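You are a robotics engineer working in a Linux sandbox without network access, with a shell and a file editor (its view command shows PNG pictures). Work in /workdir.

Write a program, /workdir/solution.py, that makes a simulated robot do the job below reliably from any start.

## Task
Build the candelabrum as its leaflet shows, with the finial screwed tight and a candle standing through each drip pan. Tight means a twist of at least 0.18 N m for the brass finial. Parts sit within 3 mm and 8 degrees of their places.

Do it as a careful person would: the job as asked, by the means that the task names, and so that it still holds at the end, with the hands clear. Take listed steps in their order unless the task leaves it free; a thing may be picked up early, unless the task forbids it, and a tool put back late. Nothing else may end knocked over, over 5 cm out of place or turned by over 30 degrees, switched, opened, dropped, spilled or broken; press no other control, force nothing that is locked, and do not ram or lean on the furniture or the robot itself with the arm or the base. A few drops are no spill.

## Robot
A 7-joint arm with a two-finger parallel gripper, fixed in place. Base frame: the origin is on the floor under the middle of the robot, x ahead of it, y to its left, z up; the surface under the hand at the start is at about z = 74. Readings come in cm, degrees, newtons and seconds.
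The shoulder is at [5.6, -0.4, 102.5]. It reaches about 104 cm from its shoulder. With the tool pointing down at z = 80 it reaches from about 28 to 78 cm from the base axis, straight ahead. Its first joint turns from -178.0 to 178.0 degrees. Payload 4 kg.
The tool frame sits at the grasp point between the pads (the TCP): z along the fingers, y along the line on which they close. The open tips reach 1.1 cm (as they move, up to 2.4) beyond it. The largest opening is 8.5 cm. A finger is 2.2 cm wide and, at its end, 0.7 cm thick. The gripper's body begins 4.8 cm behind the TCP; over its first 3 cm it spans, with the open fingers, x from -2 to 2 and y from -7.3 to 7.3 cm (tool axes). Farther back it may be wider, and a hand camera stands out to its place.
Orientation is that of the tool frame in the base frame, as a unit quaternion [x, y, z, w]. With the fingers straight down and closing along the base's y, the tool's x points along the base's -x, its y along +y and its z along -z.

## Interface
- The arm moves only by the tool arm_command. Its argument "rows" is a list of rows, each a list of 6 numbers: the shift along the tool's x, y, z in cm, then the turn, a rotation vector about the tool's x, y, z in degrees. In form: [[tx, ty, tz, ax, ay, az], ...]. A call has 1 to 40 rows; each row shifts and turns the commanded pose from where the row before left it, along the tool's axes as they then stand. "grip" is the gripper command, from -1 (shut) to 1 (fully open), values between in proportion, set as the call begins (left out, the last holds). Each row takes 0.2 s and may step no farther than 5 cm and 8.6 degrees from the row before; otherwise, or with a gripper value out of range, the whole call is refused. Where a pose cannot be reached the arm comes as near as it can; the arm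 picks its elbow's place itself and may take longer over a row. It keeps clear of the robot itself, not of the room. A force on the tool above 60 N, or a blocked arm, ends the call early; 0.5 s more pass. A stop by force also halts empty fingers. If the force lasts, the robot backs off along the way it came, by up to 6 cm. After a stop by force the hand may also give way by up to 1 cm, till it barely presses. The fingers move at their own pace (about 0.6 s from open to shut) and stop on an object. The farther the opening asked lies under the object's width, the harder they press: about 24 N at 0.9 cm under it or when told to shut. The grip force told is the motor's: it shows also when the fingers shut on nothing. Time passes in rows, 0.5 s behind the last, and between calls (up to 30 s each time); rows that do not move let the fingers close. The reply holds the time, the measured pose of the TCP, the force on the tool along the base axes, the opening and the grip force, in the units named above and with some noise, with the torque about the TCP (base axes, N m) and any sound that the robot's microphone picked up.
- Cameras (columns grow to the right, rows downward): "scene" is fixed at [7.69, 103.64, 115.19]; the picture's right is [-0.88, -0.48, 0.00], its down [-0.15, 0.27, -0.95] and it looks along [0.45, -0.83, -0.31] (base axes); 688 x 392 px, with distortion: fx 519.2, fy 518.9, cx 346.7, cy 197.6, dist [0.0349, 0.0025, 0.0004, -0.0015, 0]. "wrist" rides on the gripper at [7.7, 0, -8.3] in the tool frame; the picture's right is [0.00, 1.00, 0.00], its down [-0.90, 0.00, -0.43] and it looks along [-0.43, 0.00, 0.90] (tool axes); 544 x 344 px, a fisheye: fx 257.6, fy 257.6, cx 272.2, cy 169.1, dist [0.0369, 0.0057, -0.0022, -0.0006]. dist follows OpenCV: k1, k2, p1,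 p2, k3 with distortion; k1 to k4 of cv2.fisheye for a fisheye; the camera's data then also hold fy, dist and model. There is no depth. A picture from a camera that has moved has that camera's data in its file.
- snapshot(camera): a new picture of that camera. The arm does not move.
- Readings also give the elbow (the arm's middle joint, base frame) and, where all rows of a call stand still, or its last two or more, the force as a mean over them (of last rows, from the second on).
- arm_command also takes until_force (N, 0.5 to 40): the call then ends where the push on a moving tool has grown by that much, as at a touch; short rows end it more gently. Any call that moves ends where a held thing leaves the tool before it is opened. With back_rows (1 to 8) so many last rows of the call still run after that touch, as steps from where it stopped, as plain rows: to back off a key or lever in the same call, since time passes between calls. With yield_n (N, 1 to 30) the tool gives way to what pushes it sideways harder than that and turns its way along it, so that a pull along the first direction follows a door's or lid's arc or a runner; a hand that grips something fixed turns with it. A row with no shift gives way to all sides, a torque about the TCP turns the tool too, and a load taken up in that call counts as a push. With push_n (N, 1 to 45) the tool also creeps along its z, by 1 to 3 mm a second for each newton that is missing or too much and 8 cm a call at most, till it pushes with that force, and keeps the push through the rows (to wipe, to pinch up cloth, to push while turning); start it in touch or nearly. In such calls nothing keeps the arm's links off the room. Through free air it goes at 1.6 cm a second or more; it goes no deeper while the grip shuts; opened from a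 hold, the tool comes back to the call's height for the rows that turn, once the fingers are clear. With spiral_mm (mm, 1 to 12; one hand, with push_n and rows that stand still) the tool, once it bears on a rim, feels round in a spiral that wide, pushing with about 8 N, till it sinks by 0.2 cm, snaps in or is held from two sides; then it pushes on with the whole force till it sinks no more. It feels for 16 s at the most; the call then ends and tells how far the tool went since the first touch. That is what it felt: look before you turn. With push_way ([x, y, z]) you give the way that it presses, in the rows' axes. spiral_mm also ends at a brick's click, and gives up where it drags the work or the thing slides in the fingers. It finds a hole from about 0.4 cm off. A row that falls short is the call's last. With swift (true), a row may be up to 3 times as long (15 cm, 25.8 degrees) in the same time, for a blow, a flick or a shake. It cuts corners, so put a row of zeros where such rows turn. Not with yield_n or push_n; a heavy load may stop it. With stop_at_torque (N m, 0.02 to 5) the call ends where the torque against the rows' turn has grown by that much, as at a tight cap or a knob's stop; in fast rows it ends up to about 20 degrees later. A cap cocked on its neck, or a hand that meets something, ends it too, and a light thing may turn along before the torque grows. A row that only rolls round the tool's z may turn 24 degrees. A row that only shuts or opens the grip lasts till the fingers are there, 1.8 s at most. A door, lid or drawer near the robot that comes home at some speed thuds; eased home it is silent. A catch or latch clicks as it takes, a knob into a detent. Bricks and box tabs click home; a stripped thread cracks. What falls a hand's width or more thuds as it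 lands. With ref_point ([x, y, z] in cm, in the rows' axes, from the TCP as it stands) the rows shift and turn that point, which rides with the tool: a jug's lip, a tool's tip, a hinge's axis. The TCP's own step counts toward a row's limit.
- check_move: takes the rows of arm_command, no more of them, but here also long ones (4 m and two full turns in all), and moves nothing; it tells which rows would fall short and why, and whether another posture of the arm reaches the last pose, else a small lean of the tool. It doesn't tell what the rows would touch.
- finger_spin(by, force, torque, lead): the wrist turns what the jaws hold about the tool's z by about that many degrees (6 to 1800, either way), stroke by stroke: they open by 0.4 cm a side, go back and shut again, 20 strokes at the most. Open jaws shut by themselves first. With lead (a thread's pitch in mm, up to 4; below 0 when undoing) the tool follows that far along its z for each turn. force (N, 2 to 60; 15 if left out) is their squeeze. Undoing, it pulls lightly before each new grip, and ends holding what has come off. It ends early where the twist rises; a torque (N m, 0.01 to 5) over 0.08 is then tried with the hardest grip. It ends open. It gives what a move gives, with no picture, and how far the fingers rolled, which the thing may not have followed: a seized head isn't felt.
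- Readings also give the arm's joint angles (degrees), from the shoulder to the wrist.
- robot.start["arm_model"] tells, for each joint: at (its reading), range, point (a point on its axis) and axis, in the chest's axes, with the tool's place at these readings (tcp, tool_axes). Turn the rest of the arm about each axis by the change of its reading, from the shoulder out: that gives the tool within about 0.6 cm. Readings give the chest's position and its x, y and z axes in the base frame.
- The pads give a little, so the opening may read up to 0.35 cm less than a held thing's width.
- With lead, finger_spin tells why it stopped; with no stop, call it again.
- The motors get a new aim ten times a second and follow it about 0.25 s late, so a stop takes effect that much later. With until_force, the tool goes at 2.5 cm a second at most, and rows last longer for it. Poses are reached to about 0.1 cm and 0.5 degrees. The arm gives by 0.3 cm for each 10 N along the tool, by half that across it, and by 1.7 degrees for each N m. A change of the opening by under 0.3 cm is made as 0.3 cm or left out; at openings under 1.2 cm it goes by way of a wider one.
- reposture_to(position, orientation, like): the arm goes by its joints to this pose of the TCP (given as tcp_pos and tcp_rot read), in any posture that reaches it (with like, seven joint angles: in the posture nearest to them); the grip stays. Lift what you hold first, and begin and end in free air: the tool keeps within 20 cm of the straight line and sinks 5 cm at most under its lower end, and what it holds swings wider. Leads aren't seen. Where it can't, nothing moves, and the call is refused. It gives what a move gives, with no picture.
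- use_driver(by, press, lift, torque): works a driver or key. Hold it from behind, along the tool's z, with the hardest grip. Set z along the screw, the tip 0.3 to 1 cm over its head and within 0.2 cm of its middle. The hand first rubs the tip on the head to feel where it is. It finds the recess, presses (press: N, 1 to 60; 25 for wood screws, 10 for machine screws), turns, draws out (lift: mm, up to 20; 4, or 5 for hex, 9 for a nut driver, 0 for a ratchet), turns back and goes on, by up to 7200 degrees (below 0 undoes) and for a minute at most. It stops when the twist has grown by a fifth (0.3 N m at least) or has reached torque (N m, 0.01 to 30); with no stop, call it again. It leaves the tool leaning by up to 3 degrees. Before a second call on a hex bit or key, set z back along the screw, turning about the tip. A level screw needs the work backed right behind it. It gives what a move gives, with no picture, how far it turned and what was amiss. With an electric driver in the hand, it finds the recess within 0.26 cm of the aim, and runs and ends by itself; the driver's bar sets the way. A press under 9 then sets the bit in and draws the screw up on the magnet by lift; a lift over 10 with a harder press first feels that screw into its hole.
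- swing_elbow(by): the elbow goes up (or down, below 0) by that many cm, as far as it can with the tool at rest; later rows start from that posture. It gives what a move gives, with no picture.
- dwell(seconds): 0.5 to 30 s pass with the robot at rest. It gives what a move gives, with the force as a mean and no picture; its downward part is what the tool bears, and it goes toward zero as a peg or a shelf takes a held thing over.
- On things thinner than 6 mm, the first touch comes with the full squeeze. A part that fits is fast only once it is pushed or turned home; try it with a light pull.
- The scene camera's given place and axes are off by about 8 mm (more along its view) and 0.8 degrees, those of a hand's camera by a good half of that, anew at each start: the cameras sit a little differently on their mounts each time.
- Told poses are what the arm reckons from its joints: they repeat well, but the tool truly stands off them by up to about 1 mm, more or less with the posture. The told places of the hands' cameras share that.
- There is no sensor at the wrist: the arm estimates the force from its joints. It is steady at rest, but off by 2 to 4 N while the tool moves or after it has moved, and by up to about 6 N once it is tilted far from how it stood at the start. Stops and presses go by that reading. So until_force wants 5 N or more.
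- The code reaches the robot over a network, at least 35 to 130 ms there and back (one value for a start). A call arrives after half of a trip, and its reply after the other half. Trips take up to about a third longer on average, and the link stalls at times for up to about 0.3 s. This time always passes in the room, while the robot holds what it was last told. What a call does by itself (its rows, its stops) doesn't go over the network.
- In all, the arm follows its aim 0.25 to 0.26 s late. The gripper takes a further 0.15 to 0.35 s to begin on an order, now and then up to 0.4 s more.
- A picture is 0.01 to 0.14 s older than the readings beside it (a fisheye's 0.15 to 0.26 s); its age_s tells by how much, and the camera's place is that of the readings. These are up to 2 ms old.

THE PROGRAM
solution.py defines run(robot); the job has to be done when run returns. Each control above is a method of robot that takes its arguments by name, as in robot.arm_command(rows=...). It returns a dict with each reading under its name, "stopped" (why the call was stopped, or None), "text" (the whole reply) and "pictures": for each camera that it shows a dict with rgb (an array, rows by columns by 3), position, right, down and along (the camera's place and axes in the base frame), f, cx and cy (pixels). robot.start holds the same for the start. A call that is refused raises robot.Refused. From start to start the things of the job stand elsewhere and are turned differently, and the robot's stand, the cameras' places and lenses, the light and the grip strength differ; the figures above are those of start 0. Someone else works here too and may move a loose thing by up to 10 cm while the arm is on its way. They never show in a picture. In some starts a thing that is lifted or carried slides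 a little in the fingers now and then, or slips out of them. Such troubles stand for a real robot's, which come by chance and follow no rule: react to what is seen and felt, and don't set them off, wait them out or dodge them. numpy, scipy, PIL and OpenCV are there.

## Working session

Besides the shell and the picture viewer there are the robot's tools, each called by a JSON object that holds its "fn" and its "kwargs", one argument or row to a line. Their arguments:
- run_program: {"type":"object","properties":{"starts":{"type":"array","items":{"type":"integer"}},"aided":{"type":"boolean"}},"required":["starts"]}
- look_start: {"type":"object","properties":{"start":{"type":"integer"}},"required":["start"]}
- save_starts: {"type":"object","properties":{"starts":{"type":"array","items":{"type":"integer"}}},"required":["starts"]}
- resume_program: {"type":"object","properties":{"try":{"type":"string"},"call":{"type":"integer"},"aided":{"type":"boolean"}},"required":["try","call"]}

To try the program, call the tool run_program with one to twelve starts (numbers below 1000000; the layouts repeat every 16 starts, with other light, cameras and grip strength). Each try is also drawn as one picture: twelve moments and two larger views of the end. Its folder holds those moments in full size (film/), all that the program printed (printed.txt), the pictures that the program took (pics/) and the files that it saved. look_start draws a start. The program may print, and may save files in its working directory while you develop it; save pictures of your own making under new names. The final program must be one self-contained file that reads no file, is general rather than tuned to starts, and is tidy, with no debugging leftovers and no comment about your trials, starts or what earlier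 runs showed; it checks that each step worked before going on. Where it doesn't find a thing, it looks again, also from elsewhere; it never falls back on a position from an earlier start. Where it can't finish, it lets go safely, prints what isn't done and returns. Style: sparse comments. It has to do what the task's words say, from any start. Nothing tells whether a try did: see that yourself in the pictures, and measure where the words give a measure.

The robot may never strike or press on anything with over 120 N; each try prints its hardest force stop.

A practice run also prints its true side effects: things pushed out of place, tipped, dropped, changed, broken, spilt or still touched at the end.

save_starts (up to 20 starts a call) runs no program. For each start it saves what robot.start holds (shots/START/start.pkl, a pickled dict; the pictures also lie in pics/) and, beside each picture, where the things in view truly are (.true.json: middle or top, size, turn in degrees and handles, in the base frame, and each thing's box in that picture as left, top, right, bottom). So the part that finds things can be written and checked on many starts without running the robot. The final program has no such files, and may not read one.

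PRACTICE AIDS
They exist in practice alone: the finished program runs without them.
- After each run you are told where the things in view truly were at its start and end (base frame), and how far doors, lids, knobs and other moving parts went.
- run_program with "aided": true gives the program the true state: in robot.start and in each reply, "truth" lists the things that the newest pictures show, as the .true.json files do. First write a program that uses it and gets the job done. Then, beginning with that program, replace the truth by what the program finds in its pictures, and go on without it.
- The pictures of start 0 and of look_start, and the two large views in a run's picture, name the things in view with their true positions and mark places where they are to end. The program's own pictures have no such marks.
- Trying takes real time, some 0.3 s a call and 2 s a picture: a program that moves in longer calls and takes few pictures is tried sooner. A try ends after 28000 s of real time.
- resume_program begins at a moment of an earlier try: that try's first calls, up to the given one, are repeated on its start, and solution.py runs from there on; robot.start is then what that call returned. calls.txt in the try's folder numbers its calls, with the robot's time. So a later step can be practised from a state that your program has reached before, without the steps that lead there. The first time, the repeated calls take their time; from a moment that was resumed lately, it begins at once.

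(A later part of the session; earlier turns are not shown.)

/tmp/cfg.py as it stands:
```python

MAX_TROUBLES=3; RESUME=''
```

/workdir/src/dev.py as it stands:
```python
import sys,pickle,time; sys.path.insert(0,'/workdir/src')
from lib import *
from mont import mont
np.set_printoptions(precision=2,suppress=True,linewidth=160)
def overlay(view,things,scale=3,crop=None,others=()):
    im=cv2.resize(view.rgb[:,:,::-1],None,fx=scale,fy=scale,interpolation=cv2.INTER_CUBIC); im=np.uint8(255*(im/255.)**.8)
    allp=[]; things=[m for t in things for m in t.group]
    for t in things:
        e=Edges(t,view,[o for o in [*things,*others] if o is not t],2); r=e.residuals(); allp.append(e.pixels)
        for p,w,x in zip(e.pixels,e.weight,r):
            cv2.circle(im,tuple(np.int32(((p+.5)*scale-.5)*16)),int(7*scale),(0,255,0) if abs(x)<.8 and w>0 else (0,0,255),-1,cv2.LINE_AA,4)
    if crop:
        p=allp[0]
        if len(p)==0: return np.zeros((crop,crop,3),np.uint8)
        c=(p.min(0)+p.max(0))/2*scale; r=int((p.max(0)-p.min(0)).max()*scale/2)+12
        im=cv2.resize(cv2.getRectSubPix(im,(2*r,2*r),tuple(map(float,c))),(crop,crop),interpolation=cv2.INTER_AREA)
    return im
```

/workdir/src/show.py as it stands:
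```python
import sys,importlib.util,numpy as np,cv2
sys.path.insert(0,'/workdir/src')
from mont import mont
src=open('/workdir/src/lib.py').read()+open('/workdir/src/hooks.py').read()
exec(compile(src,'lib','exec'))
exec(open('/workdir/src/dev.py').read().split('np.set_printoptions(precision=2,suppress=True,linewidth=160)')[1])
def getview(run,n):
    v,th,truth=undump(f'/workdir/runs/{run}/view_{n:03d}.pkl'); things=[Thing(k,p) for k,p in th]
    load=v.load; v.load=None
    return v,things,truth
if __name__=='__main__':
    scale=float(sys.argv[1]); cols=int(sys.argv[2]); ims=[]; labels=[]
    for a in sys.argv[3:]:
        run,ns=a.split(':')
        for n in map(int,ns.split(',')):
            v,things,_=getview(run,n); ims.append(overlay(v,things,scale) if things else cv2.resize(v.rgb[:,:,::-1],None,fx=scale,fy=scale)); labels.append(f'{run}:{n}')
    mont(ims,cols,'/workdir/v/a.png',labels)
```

View /workdir/v/a.png

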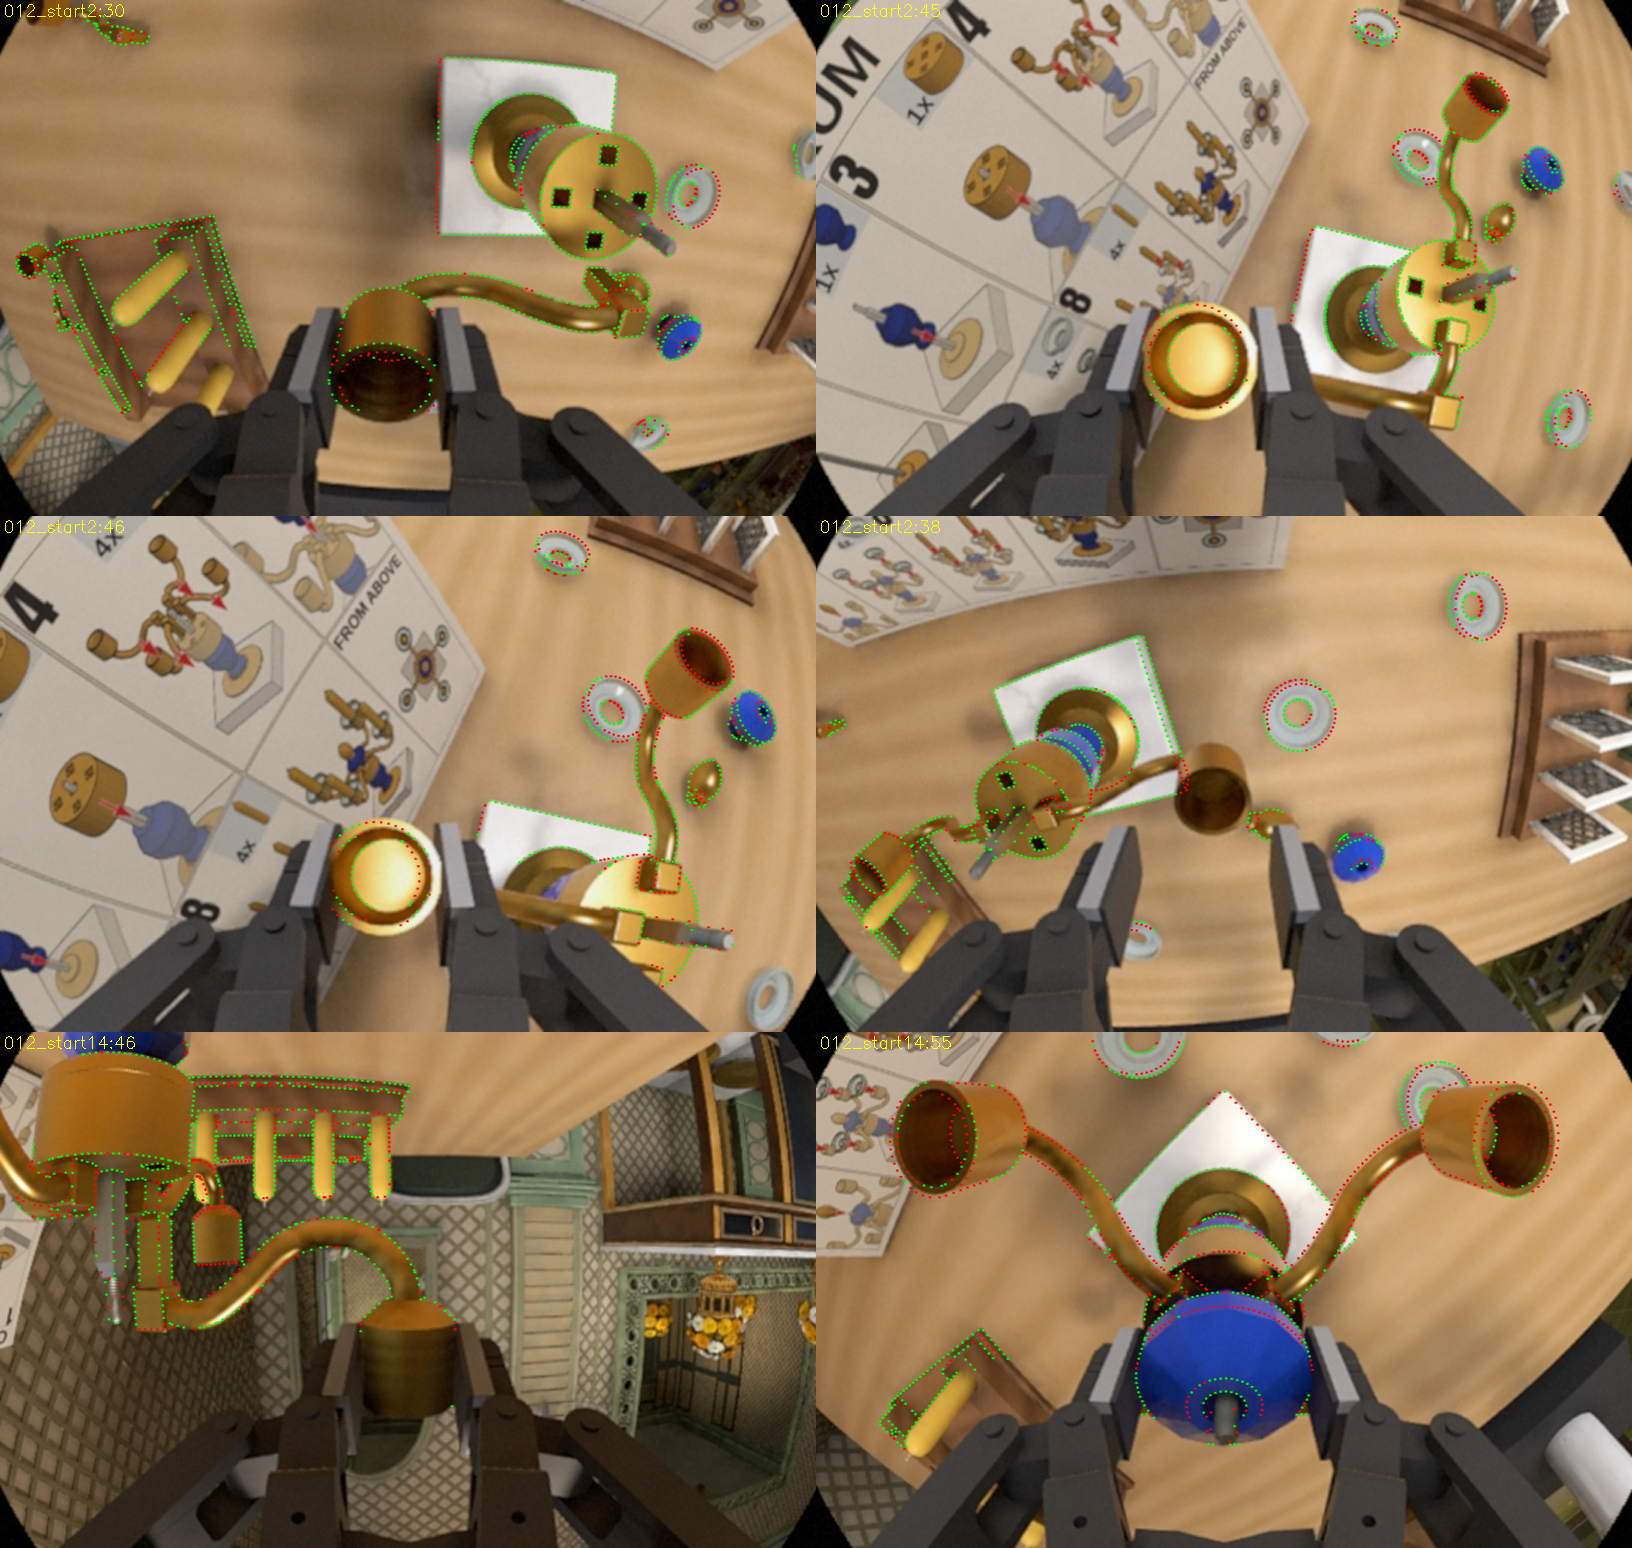

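```bash
cd /workdir/src; cat shapefit.py; python - <<'E'
import sys; sys.argv=['x']
exec(open('show.py').read().split("if __name__")[0])
v,th,truth=getview('012_start14',55)
for t in truth:
    if 'arm' in t['name'] or 'base' in t['name']: print({k:v for k,v in t.items() if k!='box'})
E
```

```text
from t7 import *
def bind(shape, local):
    a, sp = shape.ends[:,0], shape.ends[:,1]-shape.ends[:,0]
    t = np.clip(((local[:,None]-a)*sp).sum(-1)/(sp*sp).sum(-1),0,1)
    d = np.linalg.norm(a+t[...,None]*sp-local[:,None],axis=-1); e=d.argmin(1)
    return e, t[np.arange(len(e)),e]
def shapefit(make, P, items, keys=None, rounds=3, prior=0.15, setup=lambda t: t.allow()):
    """items: (thing, views, others)"""
    keys=keys or list(P); P0=dict(P)
    for r in range(rounds):
        shape=make(P); dE=[(make({**P,k:P[k]+0.01}).ends-shape.ends)/0.01 for k in keys]
        N=np.eye(len(keys))/prior**2; b=np.array([P0[k]-P[k] for k in keys])/prior**2; qs=[]
        for thing,views,others in items:
            thing.shape=shape; setup(thing); qs+=fit([thing],views,others,(2.5,2))
            n=len(keys); H=np.zeros((n+6,n+6)); g=np.zeros(n+6)
            fr=np.kron(np.eye(2),thing.leeway_axes); H[:6,:6]=fr@np.diag(1/thing.leeway**2)@fr.T
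            for e in thing.matches:
                res=e.residuals(); own,_=e.slopes(thing.pivot); ei,t=bind(shape,e.local)
                J=np.stack([(own[:,:3]*((d[ei,0]*(1-t[:,None])+d[ei,1]*t[:,None])@thing.pose[:3,:3].T)).sum(1) for d in dE],1)
                J=np.c_[own,J]; w=e.weight*tukey(res,1.7)
                H+=J.T@(J*w[:,None]); g+=J.T@(w*res)
            S=H[6:,:6]@np.linalg.inv(H[:6,:6]); N+=H[6:,6:]-S@H[:6,6:]; b+=g[6:]-S@g[:6]
        d=np.linalg.solve(N,b); sd=np.sqrt(np.diag(np.linalg.inv(N)))
        for k,x in zip(keys,d): P[k]+=x
        print('round',r,'agree %.3f'%np.mean(qs),flush=True)
    print({k:(round(float(P[k]),2),round(float(s),3)) for k,s in zip(keys,sd)})
    return P
def items_of(kind, starts=range(16), far=33, nmax=5):
    items=[]
    for s in starts:
        views,truth=loadrun(s); lens,bench,known=undump(f'/tmp/s{s}.pkl'); views[0].lens.error=lens.error
        things=[Thing(k,p) for k,p,q in known if q>.5]
        for t in things:
            if t.kind is kind:
                vs=sorted([v for v in views if v.lens.covers(v.project(t.centre),25) and np.linalg.norm(v.eye-t.centre)<far],key=lambda v:np.linalg.norm(v.eye-t.centre))[:nmax]
                if len(vs)>=2: items.append((t,vs,[o for o in things if o is not t and np.linalg.norm(o.centre-t.centre)<20]))
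    return items
def arm(p):
    xs=[0.4,1.3,2.3,3.3,4.3,5.3,6.3,7.25,p['x8'],p['x9']]
    path=CubicSpline(np.linspace(0,1,10),[(x,0,p[f'z{i}']) if i<9 else (x,0,0.7) for i,x in enumerate(xs)])
    return Shape([lathe([(p['tip'],-p['peg']),(p['ph'],0.25-p['peg']),(p['ph'],0.01)],4),block((-p['hx'],-p['hy'],0),(p['hx'],p['hy'],p['hz'])),
        pipe(path(np.linspace(0,1,22)),p['pr']),lathe([(p['r0'],p['c0']),(p['r'],p['c1']),(p['r'],p['c2']),(p['ri'],p['c2']),(p['ri'],1.4)],at=shift(p['cup']))],crease=60)
if __name__=='__main__':
    P=dict(tip=.25,peg=2.25,ph=.4,hx=.55,hy=.55,hz=1.3,pr=.4,r0=.7,c0=.5,r=1.45,c1=1.05,c2=3.85,ri=1.15,cup=8.3,x8=7.95,x9=8.2,**{f'z{i}':z for i,z in enumerate([.7,.93,.6,-.2,-1.05,-1.45,-1.42,-1.0,-.2])})
    it=items_of(ARM,far=36); print(len(it))
    shapefit(arm,P,it,rounds=4)
    pickle.dump(P,open('/tmp/armP.pkl','wb'))
    ims=[overlay(v,[t],5,300) for t,vs,o in it[::5] for v in vs[:1]]
    mont(ims,5,'/workdir/v/a.png')
{'name': 'marble base', 'centre': [61.2, 11.8, 83.7], 'size': [12.5, 12.5, 19.4], 'yaw': -93.0, 'tilt': 0, 'foot_top_z': [74.0, 93.4]}
{'name': 'brass arm hub', 'centre': [61.2, 11.8, 86.6], 'size': [5.8, 5.8, 3.2], 'yaw': -93.0, 'tilt': 0, 'foot_top_z': [85.0, 88.2]}
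{'name': 'brass candle arm', 'centre': [54.7, 12.2, 88.7], 'size': [10.3, 2.9, 6.1], 'yaw': 177.0, 'tilt': 2, 'foot_top_z': [85.5, 91.9]}
{'name': 'brass candle arm', 'centre': [61.5, 18.3, 88.7], 'size': [10.3, 2.9, 6.1], 'yaw': 87.0, 'tilt': 2, 'foot_top_z': [85.5, 91.9]}
{'name': 'brass candle arm', 'centre': [60.9, 5.3, 88.7], 'size': [10.3, 2.9, 6.1], 'yaw': -93.0, 'tilt': 2, 'foot_top_z': [85.5, 91.9]}
{'name': 'brass candle arm', 'centre': [67.7, 11.5, 88.7], 'size': [10.3, 2.9, 6.1], 'yaw': -3.0, 'tilt': 2, 'foot_top_z': [85.5, 91.9]}
```

```bash
cd /workdir; ls; wc -l src/*.py; cat build.sh; cat src/dv.sh 2>/dev/null || cat dv.sh
```

```text
__pycache__
build.sh
pics
runs
shots
solution.py
src
start0
v
    11 src/cam0.py
    17 src/dev.py
    14 src/e1.py
    26 src/e2.py
    30 src/e3.py
    27 src/e4.py
    49 src/exp_base.py
    95 src/hooks.py
  2028 src/lib.py
    15 src/meas.py
    82 src/models_param.py
    10 src/mont.py
   214 src/p1_geometry.py
   157 src/p2_parts.py
   278 src/p35_find.py
   275 src/p3_vision.py
   160 src/p4_arm.py
   321 src/p5_plan.py
   128 src/p6_room.py
   135 src/p7_stock.py
   360 src/p8_job.py
    49 src/shapefit.py
    17 src/show.py
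    36 src/t1.py
    17 src/t10.py
    15 src/t11.py
    27 src/t12.py
    11 src/t13.py
    21 src/t14.py
    21 src/t15.py
    16 src/t2.py
    31 src/t3.py
    23 src/t4.py
    24 src/t5.py
    15 src/t6.py
    23 src/t7.py
    15 src/t8.py
    24 src/t9.py
    20 src/x1.py
    20 src/x2.py
    15 src/x3.py
    49 src/x4.py
  4921 total
#!/bin/bash
# usage: build.sh out [extra files]
cd /workdir/src; out=$1; shift
cat $(ls p[0-9]*_*.py | sort -t_ -k1.2,1.2 -k1.3,1.3 | python -c "
import sys,re
n=[l.strip() for l in sys.stdin]
print(' '.join(sorted(n,key=lambda f:re.match(r'p(\d+)',f).group(1).ljust(2,'0'))))") "$@" > $out
#!/bin/bash
# dv.sh MAX_TROUBLES [state file] [extra]
cd /workdir/src; echo -e "\nMAX_TROUBLES=$1; RESUME='$2'" > /tmp/cfg.py; ../build.sh lib.py; ../build.sh ../solution.py hooks.py /tmp/cfg.py x4.py $3; python -m py_compile ../solution.py && echo built
```

```bash
cd /workdir/src; cat p1_geometry.py p2_parts.py
```

```text
"""Builds the candelabrum: looks with the hand camera, fits models of the parts, plans each grasp and seats it by feel."""
import collections
import copy
import functools
import itertools
import os

os.environ.setdefault('OPENBLAS_NUM_THREADS', '1')

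import cv2
import numpy as np
from scipy import ndimage
from scipy.interpolate import CubicSpline
from scipy.optimize import linear_sum_assignment
from scipy.spatial import ConvexHull, cKDTree
from scipy.spatial.transform import Rotation

cv2.setNumThreads(1)
UP = np.array([0.0, 0.0, 1.0])


class Trouble(Exception):
    """A step did not work; the leads are places to look at before trying again."""

    def __init__(self, message, leads=()):
        super().__init__(message)
        self.leads = list(leads)


class Refusal(Trouble):
    """The robot declined a move and stands where it stood."""


# ---------------------------------------------------------------- poses

def unit(v):
    v = np.asarray(v, float)
    return v / (np.linalg.norm(v, axis=-1, keepdims=True) + 1e-12)


def pose(at=(0, 0, 0), axes=np.eye(3)):
    T = np.eye(4)
    T[:3, :3], T[:3, 3] = axes, at
    return T


def turn(x=0.0, y=0.0, z=0.0):
    return pose(axes=Rotation.from_rotvec([x, y, z], degrees=True).as_matrix())


def shift(x=0.0, y=0.0, z=0.0):
    return pose((x, y, z))


def inverse(T):
    return np.linalg.inv(T)


def apply(T, points):
    return np.asarray(points, float) @ T[:3, :3].T + T[:3, 3]


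def axes_from(z, x):
    z = unit(z)
    x = unit(np.asarray(x, float) - z * np.dot(x, z))
    return np.column_stack([x, np.cross(z, x), z])


def heading(degrees):
    return np.array([np.cos(np.radians(degrees)), np.sin(np.radians(degrees)), 0.0])


def bearing(v):
    return float(np.degrees(np.arctan2(v[1], v[0])))


def angle_between(a, b):
    return float(np.degrees(np.arccos(np.clip(unit(a) @ unit(b), -1, 1))))


def rotation_between(A, B):
    return Rotation.from_matrix(B[:3, :3] @ A[:3, :3].T).as_rotvec(degrees=True)


def gap(A, B):
    return float(np.linalg.norm(A[:3, 3] - B[:3, 3])), float(np.linalg.norm(rotation_between(A, B)))


def blend(A, B, t):
    spin = turn(*(t * rotation_between(A, B)))
    return pose(A[:3, 3] + t * (B[:3, 3] - A[:3, 3]), spin[:3, :3] @ A[:3, :3])


def spun(T, rotation, about):
    return pose(about) @ turn(*rotation) @ pose(-np.asarray(about, float)) @ T


def raised(T, height):
    return shift(z=height) @ T


# ---------------------------------------------------------------- meshes

def loft(rings, closed=False):
    rings = np.asarray(rings, float)
    count, n = rings.shape[:2]
    faces = []
    for i in range(count if closed else count - 1):
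        for j in range(n):
            a, b = i * n + j, i * n + (j + 1) % n
            c, d = (i + 1) % count * n + (j + 1) % n, (i + 1) % count * n + j
            faces += [(a, b, c), (a, c, d)]
    if not closed:
        last = (count - 1) * n
        for j in range(1, n - 1):
            faces += [(0, j + 1, j), (last, last + j, last + j + 1)]
    return rings.reshape(-1, 3), np.array(faces)


def lathe(profile, sides=32, closed=False, at=np.eye(4)):
    a = (np.arange(sides) + 0.5) * 2 * np.pi / sides
    grow = 2 ** 0.5 if sides == 4 else np.pi / sides / np.sin(np.pi / sides)
    rings = [np.c_[r * grow * np.cos(a), r * grow * np.sin(a), np.full(sides, z)] for r, z in profile]
    return loft(apply(at, rings), closed)


def block(low, high, at=np.eye(4)):
    (x0, y0, z0), (x1, y1, z1) = low, high
    return loft(apply(at, [[(x0, y0, z), (x1, y0, z), (x1, y1, z), (x0, y1, z)] for z in (z0, z1)]))


def pipe(path, radius, sides=12):
    a = np.arange(sides)[:, None] * 2 * np.pi / sides
    side = np.array([0.0, 1.0, 0.0])
    along = unit(np.gradient(path, axis=0))
    return loft([p + radius * (np.cos(a) * side + np.sin(a) * np.cross(t, side)) for p, t in zip(path, along)])


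def square(x, y, z, half):
    return np.array([(x - half, y - half, z), (x + half, y - half, z), (x + half, y + half, z), (x - half, y + half, z)])


def circle(x, y, z, radius, sides=24):
    return np.array([heading(a) * radius + (x, y, z) for a in np.arange(sides) * 360 / sides])


class Shape:
    """A mesh with its edges; marks are (loop, facing) pairs for the mouths of holes."""

    def __init__(self, pieces, marks=(), crease=40):
        starts = np.cumsum([0] + [len(v) for v, _ in pieces])
        self.vertices = np.vstack([v for v, _ in pieces])
        self.corners = self.vertices[np.vstack([f + s for (_, f), s in zip(pieces, starts)])]
        a, b, c = self.corners.transpose(1, 0, 2)
        self.normals = unit(np.cross(b - a, c - a))
        self.areas = np.linalg.norm(np.cross(b - a, c - a), axis=1) / 2
        shared = {}
        for k, face in enumerate(np.vstack([f + s for (_, f), s in zip(pieces, starts)])):
            for i in range(3):
                shared.setdefault(tuple(sorted((face[i], face[i - 1]))), []).append(k)
        ends = [self.vertices[list(edge)] for edge in shared]
        sides = [self.normals[faces] for faces in shared.values()]
        sharp = [n @ m < np.cos(np.radians(crease)) for n, m in sides]
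        for loop, facing in marks:
            ends += [np.array([loop[i - 1], loop[i]]) for i in range(len(loop))]
            sides += [np.array([facing, facing], float)] * len(loop)
            sharp += [True] * len(loop)
        self.ends, self.sides, self.sharp = np.array(ends), np.array(sides), np.array(sharp)
        self.middle = (self.vertices.min(0) + self.vertices.max(0)) / 2
        self.radius = np.linalg.norm(self.vertices - self.middle, axis=1).max()

    def skin(self, spacing):
        rng = np.random.default_rng(0)
        count = int(self.areas.sum() / spacing ** 2 * 8) + 1
        faces = rng.choice(len(self.areas), count, p=self.areas / self.areas.sum())
        points = np.einsum('nk,nkd->nd', rng.dirichlet([0.6] * 3, count), self.corners[faces])
        points = np.vstack([self.vertices, points])
        return points[np.unique(np.floor(points / spacing).astype(int), axis=0, return_index=True)[1]]

    def depth(self, eye, rays):
        """How far along each ray from eye the first face lies, in units of the ray."""
        corners = self.corners - eye
        offset = np.einsum('nd,nd->n', corners[:, 0], self.normals)
        facing = offset < -1e-9
        result = np.full(len(rays), np.inf)
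        aim = self.middle - eye
        near = np.linalg.norm(np.cross(unit(rays), aim), axis=1) <= self.radius
        if facing.any() and near.any():
            a, b, c = corners[facing].transpose(1, 0, 2)
            d = rays[near]
            hit = (d @ np.cross(a, b).T <= 0) & (d @ np.cross(b, c).T <= 0) & (d @ np.cross(c, a).T <= 0)
            slope = np.minimum(d @ self.normals[facing].T, -1e-12)
            result[near] = np.where(hit, offset[facing] / slope, np.inf).min(1)
        return result

    def outline(self, eye, spacing):
        """Points on the edges that may show from eye: place, direction, outward normal, whether on the silhouette."""
        middle = self.ends.mean(1)
        sight = unit(eye - middle)
        facing = np.einsum('nkd,nd->nk', self.sides, sight)
        rim = (facing[:, 0] > 0) != (facing[:, 1] > 0)
        span = self.ends[:, 1] - self.ends[:, 0]
        seen = np.linalg.norm(np.cross(span, sight), axis=1)
        use = (rim | self.sharp & (facing.min(1) > 0.15)) & (seen > np.minimum(0.4 * np.linalg.norm(span, axis=1), 0.2))
        index = np.flatnonzero(use)
        if not len(index):
            return np.zeros((0, 3)), np.zeros((0, 3)), np.zeros((0, 3)), np.zeros(0, bool)
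        total = np.cumsum(seen[index])
        marks = np.arange(spacing / 2, total[-1], spacing)
        which = np.searchsorted(total, marks)
        edge = index[which]
        t = 1 - (total[which] - marks) / seen[edge]
        points = self.ends[edge, 0] + span[edge] * t[:, None]
        return points, unit(span[edge]), unit(self.sides[edge].sum(1)), rim[edge]


# ---------------------------------------------------------------- the parts

TABLE = 74.0
CUP, SOCKET, PEG = 8.22, 1.96, 2.3


def spread(points, count):
    """So many of the points, each as far as can be from those before it."""
    chosen, distance = [], np.linalg.norm(points - points.mean(0), axis=1)
    for _ in range(count):
        chosen.append(points[np.argmax(distance)])
        distance = np.minimum(distance if len(chosen) > 1 else np.inf, np.linalg.norm(points - chosen[-1], axis=1))
    return np.array(chosen)


class Kind:
    """A sort of part, modelled upright. Fold is its symmetry about its axis, 0 for round; rests are the tilts it can lie at."""

    def __init__(self, name, material, shape, anchor, fold=0, painted=None):
        self.name, self.material, self.shape, self.fold = name, material, shape, fold
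        self.anchor = np.array(anchor, float)
        self.skin = shape.skin(0.45 if shape.radius < 8 else 0.7)
        self.probes = spread(self.skin if painted is None else self.skin[painted(self.skin)], 64)
        self.landmarks = spread(self.skin, 24)
        self.hull = shape.vertices[ConvexHull(shape.vertices).vertices]
        volumes = np.linalg.det(shape.corners)
        self.balance = volumes @ shape.corners.sum(1) / 4 / volumes.sum()
        tilts = np.arange(-1, 182)
        ups = np.c_[-np.sin(np.radians(tilts)), np.zeros(len(tilts)), np.cos(np.radians(tilts))]
        height = ((self.balance - self.hull) @ ups.T).max(0)
        self.rests = tilts[1:-1][(height == ndimage.minimum_filter1d(height, 9))[1:-1]]


def arm_shape():
    bends = [(0.4, 0.72), (1.3, 1.01), (2.3, 0.71), (3.3, -0.06), (4.3, -0.97), (5.3, -1.42), (6.3, -1.46), (7.25, -1.08),
             (7.96, -0.26), (8.18, 0.7)]
    path = CubicSpline(np.linspace(0, 1, 10), [(x, 0, z) for x, z in bends])
    return Shape([lathe([(0.26, -PEG), (0.4, 0.25 - PEG), (0.4, 0.01)], 4),
                  block((-0.55, -0.55, 0), (0.55, 0.55, 1.4)),
                  pipe(path(np.linspace(0, 1, 22)), 0.44),
                  lathe([(0.73, 0.57), (1.44, 1.2), (1.44, 3.8), (1.17, 3.8), (1.17, 1.4)], at=shift(CUP))], crease=60)


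def bead_shape(profile, bore, crease=30):
    return Shape([lathe(profile)], [(circle(0, 0, profile[-1][1], bore), UP), (circle(0, 0, 0, bore), -UP)], crease)


BASE = Kind('marble base', 'marble', Shape([
    block((-6.25, -6.25, 0), (6.25, 6.25, 2.78)),
    lathe([(4.17, 2.78), (4.17, 3.1), (2.63, 3.23), (1.85, 4.3)], 40),
    lathe([(0.41, 4.3), (0.41, 17.2), (0.24, 17.83)], 4),
    lathe([(0.3, 17.83), (0.3, 19.29), (0.19, 19.4)], 12)], crease=60),
    (0, 0, 2.0), 4, lambda p: np.hypot(p[:, 0], p[:, 1]) > 5.5)
STEM = Kind('stem', 'blue', bead_shape(
    [(1.75, 0), (1.7, 0.1), (1.2, 1.13), (2.46, 3.4), (2.46, 4.95), (1.56, 6.13), (1.37, 6.6)], 0.6), (0, 0, 3.9))
HUB = Kind('hub', 'brass', Shape(
    [lathe([(2.9, 0), (2.9, 3.2)], 48)],
    [(square(*heading(a)[:2] * SOCKET, 3.2, 0.42), UP) for a in (0, 90, 180, 270)]
    + [(square(0, 0, 3.2, 0.42), UP), (square(0, 0, 0, 0.42), -UP)]), (0, 0, 1.6), 4)
ARM = Kind('arm', 'brass', arm_shape(), (CUP, 0, 2.3), 1)
CROWN = Kind('crown', 'blue', bead_shape([(1.15, 0), (1.15, 1.75), (2.52, 2.2), (2.52, 3.05), (1.0, 4)], 0.58), (0, 0, 2.6))
FINIAL = Kind('finial', 'brass', Shape(
    [lathe([(0.85, 0), (0.85, 0.42), (0.68, 0.65), (1.15, 1.1), (1.37, 1.7), (1.37, 2.5), (1.05, 3.3), (0.45, 4.05), (0.03, 4.4)], 24)],
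    [(circle(0, 0, 0, 0.3, 12), -UP)], 80), (0, 0, 2.1))
PAN = Kind('drip pan', 'glass', Shape(
    [lathe([(1.8, 0), (1.8, 0.8), (2.77, 1.25), (2.77, 2.1), (2.62, 2.1), (2.62, 1.4), (1.15, 1.0), (1.15, 0.7), (1.6, 0.7), (1.6, 0)],
           closed=True)], crease=95), (0, 0, 1.2))
CANDLE = Kind('candle', 'wax', Shape(
    [lathe([(0.87, 0), (1.03, 0.2), (1.03, 9.7), (0.8, 10.47), (0.14, 10.6)], 24)], crease=80), (0, 0, 6.0))
RACK = Kind('rack', 'teak', Shape(
    [block((-2.55, -11.5, 0), (18.45, 11.5, 0.75)), block((-1.92, -11, 0.75), (1.92, 11, 3.3)),
     block((15.27, -11, 0.75), (17.65, 11, 3.95))], [(square(16.47, y, 3.95, 0.42), UP) for y in (-9, -3, 3, 9)]), (8, 0, 1.0), 1)
RACK.skin = RACK.skin[cKDTree(np.c_[[0] * 4, [-9, -3, 3, 9]]).query(RACK.skin[:, :2])[0] > 1.55]
RACK.skin = RACK.skin[cKDTree(np.c_[[16.47] * 4, [-9, -3, 3, 9]]).query(RACK.skin[:, :2])[0] > 1.05]
FIXTURES = (BASE, RACK)
ARM_SIDES = [pose(axes=axes_from((0.09, side, 0.085), (1, 0, 0)).T) for side in (1, -1)]


def settled(kind, place):
    """The attitude that a part takes on a level top when let go in the given one."""
    if kind is ARM:
        side = ARM_SIDES[int(place[2, 1] < 0)]
        return turn(z=bearing(place[:3, 0]) - bearing(side[:3, 0])) @ side
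    rest = kind.rests[np.argmin(np.abs(kind.rests - angle_between(place[:3, 2], UP)))]
    if rest in (0, 180):
        return pose(axes=axes_from(UP * np.sign(place[2, 2]), place[:3, 0] + 1e-6))
    return turn(z=bearing(place[:3, 2])) @ turn(y=rest)


class Thing:
    """One part in the room. Leeway tells how far its pose may be wrong: three shifts and three turns."""

    def __init__(self, kind, place=np.eye(4)):
        self.kind, self.shape, self.pose = kind, kind.shape, place
        self.riders = []
        self.matches, self.quality = [], 0.0
        self.allow()

    def allow(self, leeway=(1, 1, 1, 10, 10, 10), axes=np.eye(3), about=None):
        self.leeway, self.leeway_axes = np.array(leeway, float), axes
        self.hinge = self.kind.anchor if about is None else apply(inverse(self.pose), about)
        return self

    @property
    def pivot(self):
        return apply(self.pose, self.hinge)

    @property
    def centre(self):
        return apply(self.pose, self.kind.anchor)

    @property
    def tilt(self):
        return angle_between(self.pose[:3, 2], UP)

    @property
    def bottom(self):
        return apply(self.pose, self.kind.hull)[:, 2].min()

    @property
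    def group(self):
        return [self, *self.riders]

    def put(self, place):
        move = place @ inverse(self.pose)
        for rider in self.riders:
            rider.pose = move @ rider.pose
        self.pose = place

    def copy(self, place):
        twin = Thing(self.kind, self.pose)
        twin.riders = [Thing(rider.kind, rider.pose) for rider in self.riders]
        twin.put(place)
        return twin


# ---------------------------------------------------------------- the hand's bulk

def tip_reach(opening):
    return np.sqrt(5.71 ** 2 - (opening / 2 - 0.49) ** 2) - 3.2


def finger_boxes(opening):
    """Corners of the boxes that hold the finger on the tool's +y side."""
    side, tip = opening / 2, tip_reach(opening)
    return [((-1.12, side, tip - 1.3), (1.12, side + 0.8, tip)),
            ((-1.12, side, tip - 3.9), (1.12, side + 1.45, tip - 1.3)),
            ((-2.05, side - 0.1, tip - 6.0), (2.05, side + 3.2, tip - 3.7)),
            ((-2.05, 0.0, -7.8), (2.05, max(side + 3.2, 6.2), -4.7)),
            ((-2.05, max(side - 2.2, 0.0), -4.7), (2.05, side + 3.2, max(tip - 5.3, -4.6)))]


@functools.lru_cache(64)
def finger_screen(opening):
    return Shape([block(low, high, turn(z=a)) for low, high in finger_boxes(opening) for a in (0, 180)])
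```

```bash
cd /workdir/src; cat p3_vision.py
```

```text
# ---------------------------------------------------------------- pictures

CAMERA = pose((7.7, 0, -8.3), np.column_stack([(0, 1, 0), (-0.9026, 0, -0.4305), (-0.4305, 0, 0.9026)]))


def ramp(values, low, high):
    return np.clip((values - low) / (high - low), 0, 1).astype(np.float32)


def sample(image, pixels):
    grid = np.asarray(pixels, np.float32).reshape(-1, 2)
    rows = -(-max(len(grid), 1) // 1024)
    padded = np.zeros((rows * 1024, 2), np.float32)
    padded[:len(grid)] = grid
    values = cv2.remap(image, padded.reshape(rows, 1024, 2), None, cv2.INTER_LINEAR, borderMode=cv2.BORDER_REPLICATE)
    return values.reshape(rows * 1024, -1)[:len(grid)].reshape(pixels.shape[:-1] + image.shape[2:])


class Lens:
    """A camera's optics, and the correction of its told place that the pictures reveal."""

    def __init__(self, picture):
        self.focal = np.array([picture['f'], picture['fy']], float)
        self.centre = np.array([picture['cx'], picture['cy']], float)
        self.dist = np.array(picture['dist'], float)
        self.fisheye = picture['model'] == 'fisheye'
        self.size = np.array(picture['rgb'].shape[1::-1])
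        self.error = np.eye(4)
        self.masks = {}
        grid = np.dstack(np.meshgrid(*map(np.arange, self.size))).reshape(-1, 1, 2).astype(float)
        matrix = np.array([[self.focal[0], 0, self.centre[0]], [0, self.focal[1], self.centre[1]], [0, 0, 1]])
        flat = (cv2.fisheye if self.fisheye else cv2).undistortPoints(grid, matrix, self.dist)[:, 0]
        self.rays = unit(np.c_[flat, np.ones(len(flat))]).reshape(self.size[1], self.size[0], 3).astype(np.float32)

    def project(self, points):
        xy, z = points[..., :2], points[..., 2:]
        if self.fisheye:
            radius = np.linalg.norm(xy, axis=-1, keepdims=True) + 1e-9
            theta = np.minimum(np.arctan2(radius, z), 1.5)
            flat = xy / radius * theta * np.polyval([*self.dist[::-1], 1], theta ** 2)
        else:
            k1, k2, p1, p2 = self.dist[:4]
            flat = xy / np.maximum(z, 1e-3)
            square_radius = (flat ** 2).sum(-1, keepdims=True)
            flat = flat * (1 + k1 * square_radius + k2 * square_radius ** 2 + 2 * flat @ [[p2], [p1]])
            flat += square_radius * [p2, p1]
        return flat * self.focal + self.centre

    def hand_mask(self, opening):
        """The pixels that show the fingers or lie outside the lens's circle."""
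        key = round(opening, 1)
        if key not in self.masks:
            grid = np.dstack(np.meshgrid(*map(np.arange, self.size)))[::2, ::2]
            mount = CAMERA @ self.error
            rays = self.rays[::2, ::2] @ mount[:3, :3].T
            mask = ~self.covers(grid, -1) | [np.isfinite(finger_screen(key).depth(mount[:3, 3], row)) for row in rays]
            self.masks[key] = cv2.resize(mask.astype(np.uint8), tuple(map(int, self.size)), interpolation=cv2.INTER_NEAREST)
        return self.masks[key]

    def covers(self, pixels, margin=3):
        within = ((pixels > margin) & (pixels < self.size - 1 - margin)).all(-1)
        if self.fisheye:
            within &= np.linalg.norm(pixels - self.centre, axis=-1) < 1.06 * self.focal[0] - margin
        return within


class View:
    """One picture with its camera's place, the hand in it and how much each pixel looks like each material."""

    def __init__(self, picture, lens, opening, wood=None):
        self.lens = lens
        axes = np.column_stack([picture['right'], picture['down'], picture['along']])
        self.told = pose(picture['position'], Rotation.from_matrix(axes).as_matrix())
        self.tool = self.told @ inverse(CAMERA)
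        self.opening = opening
        self.rgb = np.asarray(picture['rgb'])
        self.wood = self.wood_tint() if wood is None else wood
        self.load = None
        self.maps = {}

    @property
    def camera(self):
        return self.told @ self.lens.error

    @property
    def eye(self):
        return self.camera[:3, 3]

    def moved_to(self, tool):
        other = copy.copy(self)
        other.tool, other.told = tool, tool @ CAMERA
        return other

    def project(self, points):
        return self.lens.project(apply(inverse(self.camera), points))

    def rays(self, pixels):
        return unit(sample(self.lens.rays, np.asarray(pixels)) @ self.camera[:3, :3].T)

    def onto(self, pixels, height):
        rays = self.rays(pixels)
        return self.eye + rays * (height - self.eye[2]) / np.minimum(rays[..., 2:], -1e-3)

    def shows(self, thing):
        return self.lens.covers(self.project(apply(thing.pose, thing.kind.landmarks)), 8).mean() > 0.15

    def cover(self, things, grow=0):
        """The pixels that the things, or the hand for None, take up."""
        mask = np.zeros(self.rgb.shape[:2], np.uint8)
        for thing in [*things, self.load] if None in things and self.load else things:
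            if thing is None:
                mask |= self.lens.hand_mask(self.opening)
            elif self.lens.covers(self.project(apply(thing.pose, thing.kind.hull)), -40).any():
                corners = apply(thing.pose, thing.shape.corners)
                front = ((self.eye - corners[:, 0]) * (thing.shape.normals @ thing.pose[:3, :3].T)).sum(1) > 0
                for triangle in np.int32(np.round(self.project(corners[front]) * 8)):
                    cv2.fillConvexPoly(mask, triangle, 1, shift=3)
        return cv2.dilate(mask, cv2.getStructuringElement(cv2.MORPH_ELLIPSE, (2 * grow + 1,) * 2)) > 0

    def tints(self):
        logs = np.log(cv2.GaussianBlur(self.rgb.astype(np.float32), (0, 0), 0.7) + 6)
        return logs[..., 0] - logs[..., 1], logs[..., 1] - logs[..., 2], logs[..., 1]

    def wood_tint(self):
        red, yellow, light = self.tints()
        likely = (red > 0.15) & (red < 0.55) & (yellow > 0.2) & (yellow < 0.8) & (light > np.percentile(light, 50))
        return np.array([np.median(channel[likely]) for channel in (red, yellow)]) if likely.any() else np.array([0.33, 0.45])

    @staticmethod
    def table_light(red, yellow, light):
        return np.percentile(np.r_[light[(np.abs(red) < 0.1) & (np.abs(yellow) < 0.15)], 4.0], 75)

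    def material(self, name):
        if name not in self.maps:
            red, yellow, light = self.tints()
            red, yellow = red - self.wood[0], yellow - self.wood[1]
            lit = ramp(light, 2.9, 3.4)
            self.maps[name] = np.uint8(255 * {
                'brass': lambda: ramp(yellow - 0.25 * np.maximum(red, 0), 0.08, 0.4),
                'gleaming brass': lambda: np.maximum(self.material('brass'), ramp(light, 5.44, 5.52)),
                'wax': lambda: ramp(yellow - 0.25 * np.maximum(red, 0), 0.08, 0.4),
                'blue': lambda: ramp(-yellow - 0.5 * red, 0.35, 0.9),
                'glass': lambda: ramp(-red, 0.08, 0.3) * ramp(yellow, -0.9, -0.65) * lit,
                'marble': lambda: ramp(-yellow - red, 0.15, 0.55) * ramp(yellow, -0.9, -0.65) * lit,
                'teak': lambda: ramp(red - 0.3 * np.maximum(yellow, 0), 0.05, 0.18) * ramp(-yellow, -0.5, -0.3),
                'wood': lambda: ramp(-np.abs(red - 0.02), -0.14, -0.08) * ramp(-np.abs(yellow - 0.04), -0.24, -0.14)
                * ramp(light - self.table_light(red, yellow, light), -0.75, -0.55),
            }[name]())
        return self.maps[name].astype(np.float32) / 255

    def hidden(self, points, things, slack=0.06, hand=True):
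        """Which points lie behind the hand or any of the things."""
        screens = [(thing.shape, thing.pose) for thing in things]
        if hand:
            screens.append((finger_screen(round(self.opening, 1)), self.tool))
        hidden = np.zeros(len(points), bool)
        for shape, place in screens:
            back = inverse(place)
            eye = apply(back, self.eye)
            rays = apply(back, points) - eye
            hidden |= shape.depth(eye, rays) < 1 - slack / np.linalg.norm(rays, axis=1)
        return hidden


# ---------------------------------------------------------------- fitting models to edges

class Edges:
    """The picture edges nearest to a thing's outline in one view."""

    def __init__(self, thing, view, others, reach):
        eye = apply(inverse(thing.pose), view.eye)
        scale = view.lens.focal[0] / np.linalg.norm(thing.shape.middle - eye)
        spacing = max(3.0 / scale, thing.shape.radius / 30)
        local, along, outward, rim = thing.shape.outline(eye, spacing)
        along, outward = along @ thing.pose[:3, :3].T, outward @ thing.pose[:3, :3].T
        points = apply(thing.pose, local)
        pixels = view.project(points)
        across = unit((view.project(points + 0.01 * along) - pixels)[:, ::-1] * [1, -1])
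        across *= np.sign(((view.project(points + 0.01 * outward) - pixels) * across).sum(1) + 1e-12)[:, None]
        keep = ~view.hidden(points + 0.02 * outward, [thing], hand=False)
        self.whole = keep.sum()
        keep &= view.lens.covers(pixels, reach + 3)
        aside = unit(np.cross(along, points - view.eye)) * 2.0 / scale
        others = [*others, view.load] if view.load and view.load is not thing else others
        for side in (aside, -aside):
            keep[keep] = ~view.hidden(points[keep] + side[keep], others, 0.25)
        self.thing, self.view = thing, view
        self.local, self.pixels, self.across, self.rim = local[keep], pixels[keep], across[keep], rim[keep]
        self.search(reach)

    def search(self, reach):
        steps = np.arange(-reach - 2, reach + 2.01, 0.5)
        lines = self.pixels[:, None] + self.across[:, None] * steps[:, None]
        sideways = self.across[:, None, ::-1] * [1, -1]
        rgb = self.view.rgb.astype(np.float32)
        colours = sum(sample(rgb, lines + k * sideways) for k in (-1, 0, 1)) / 3
        slope = np.linalg.norm(colours[:, 4:] - colours[:, :-4], axis=2)[:, 1:-1]
        slope /= np.sqrt(colours.mean((1, 2)) + 20)[:, None]
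        likeness = sample(self.view.material(self.thing.kind.material.replace('brass', 'gleaming brass')), lines)
        drop = (likeness[:, :-6] - likeness[:, 6:]) * self.rim[:, None]
        offsets = steps[3:-3]
        peak = (slope[:, 1:-1] >= slope[:, :-2]) & (slope[:, 1:-1] > slope[:, 2:])
        merit = np.minimum(slope / 4, 1) ** 0.7 * np.clip(1 + 2.5 * drop, 0.3, None) * np.exp(-0.5 * (offsets / reach) ** 2)
        best = np.argmax(merit[:, 1:-1] * peak, axis=1) + 1
        rows = np.arange(len(best))
        before, top, after = (slope[rows, best + k] for k in (-1, 0, 1))
        offset = offsets[best] + 0.25 * np.clip((before - after) / np.minimum(before - 2 * top + after, -1e-6), -1, 1)
        self.target = self.pixels + self.across * offset[:, None]
        self.weight = ramp(top, 0.6, 2.5) * peak[rows, best - 1]
        self.contrast = drop[:, len(offsets) // 2]

    def residuals(self):
        return ((self.target - self.view.project(apply(self.thing.pose, self.local))) * self.across).sum(1)

    def slopes(self, pivot):
        """How the residuals fall with a small move of the thing, and with one of the camera."""
        camera = self.view.camera
        points = apply(self.thing.pose, self.local)
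        seen = apply(inverse(camera), points)
        project = self.view.lens.project
        gain = np.column_stack([((project(seen + step) - project(seen)) * self.across).sum(1) for step in 1e-3 * np.eye(3)]) * 1e3
        world = gain @ camera[:3, :3].T
        degree = np.pi / 180
        return np.c_[world, np.cross(points - pivot, world) * degree], -np.c_[gain, np.cross(seen, gain) * degree]


def tukey(residuals, limit):
    return np.clip(1 - (residuals / limit) ** 2, 0, 1) ** 2


def fit(things, views, others=(), reaches=(6, 4, 2.5, 2), calibrate=None):
    """Moves the things, as far as their leeway allows, till their outlines lie on the edges in the views."""
    count = 6 * len(things) + 6
    begun = [(thing.pose.copy(), thing.pivot) for thing in things]
    everything = list(dict.fromkeys(member for thing in (*things, *others) for member in thing.group))
    for reach in reaches:
        found = [(k, Edges(member, view, [other for other in everything if other is not member], reach))
                 for k, thing in enumerate(things) for member in thing.group for view in views if view.shows(member)]
        found = [(k, edges) for k, edges in found if len(edges.local) > 5]
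        for _ in range(3):
            normal, pull = np.eye(count) * 1e-6, np.zeros(count)
            for k, edges in found:
                residuals = edges.residuals()
                own, camera = edges.slopes(things[k].pivot)
                weight = edges.weight * tukey(residuals, 0.3 + 0.7 * reach) / (1 + len(residuals) / 100)
                slopes = np.c_[own, camera * (edges.view.lens is calibrate)]
                slots = np.r_[6 * k:6 * k + 6, count - 6:count]
                normal[np.ix_(slots, slots)] += slopes.T @ (slopes * weight[:, None])
                pull[slots] += slopes.T @ (weight * residuals)
            for k, (thing, (start, pivot)) in enumerate(zip(things, begun)):
                frame = np.kron(np.eye(2), thing.leeway_axes)
                stiffness = frame @ np.diag(1 / np.square(thing.leeway)) @ frame.T
                normal[6 * k:6 * k + 6, 6 * k:6 * k + 6] += stiffness
                pull[6 * k:6 * k + 6] -= stiffness @ np.r_[thing.pivot - pivot, rotation_between(start, thing.pose)]
            if calibrate:
                stiffness = 1 / np.square([0.5, 0.5, 1.0, 0.6, 0.6, 0.6])
                normal[-6:, -6:] += np.diag(stiffness)
                pull[-6:] -= stiffness * np.r_[calibrate.error[:3, 3], rotation_between(np.eye(4), calibrate.error)]
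            step = np.linalg.solve(normal, pull).reshape(-1, 6)
            for thing, move in zip(things, step):
                thing.put(pose(move[:3]) @ spun(thing.pose, move[3:], thing.pivot))
            if calibrate:
                calibrate.error = calibrate.error @ pose(step[-1, :3]) @ turn(*step[-1, 3:])
    for k, thing in enumerate(things):
        thing.matches = [edges for j, edges in found if j == k]
        thing.doubt = np.sqrt(np.diag(np.linalg.inv(normal[6 * k:6 * k + 6, 6 * k:6 * k + 6])))
    return [agreement(thing.matches) for thing in things]


def agreement(matches):
    """The share of the outline that lies on an edge."""
    total = sum(len(edges.local) for edges in matches)
    return sum((np.minimum(2 * edges.weight, 1) * tukey(edges.residuals(), 2.0)).sum() for edges in matches) / (total + 10)
```

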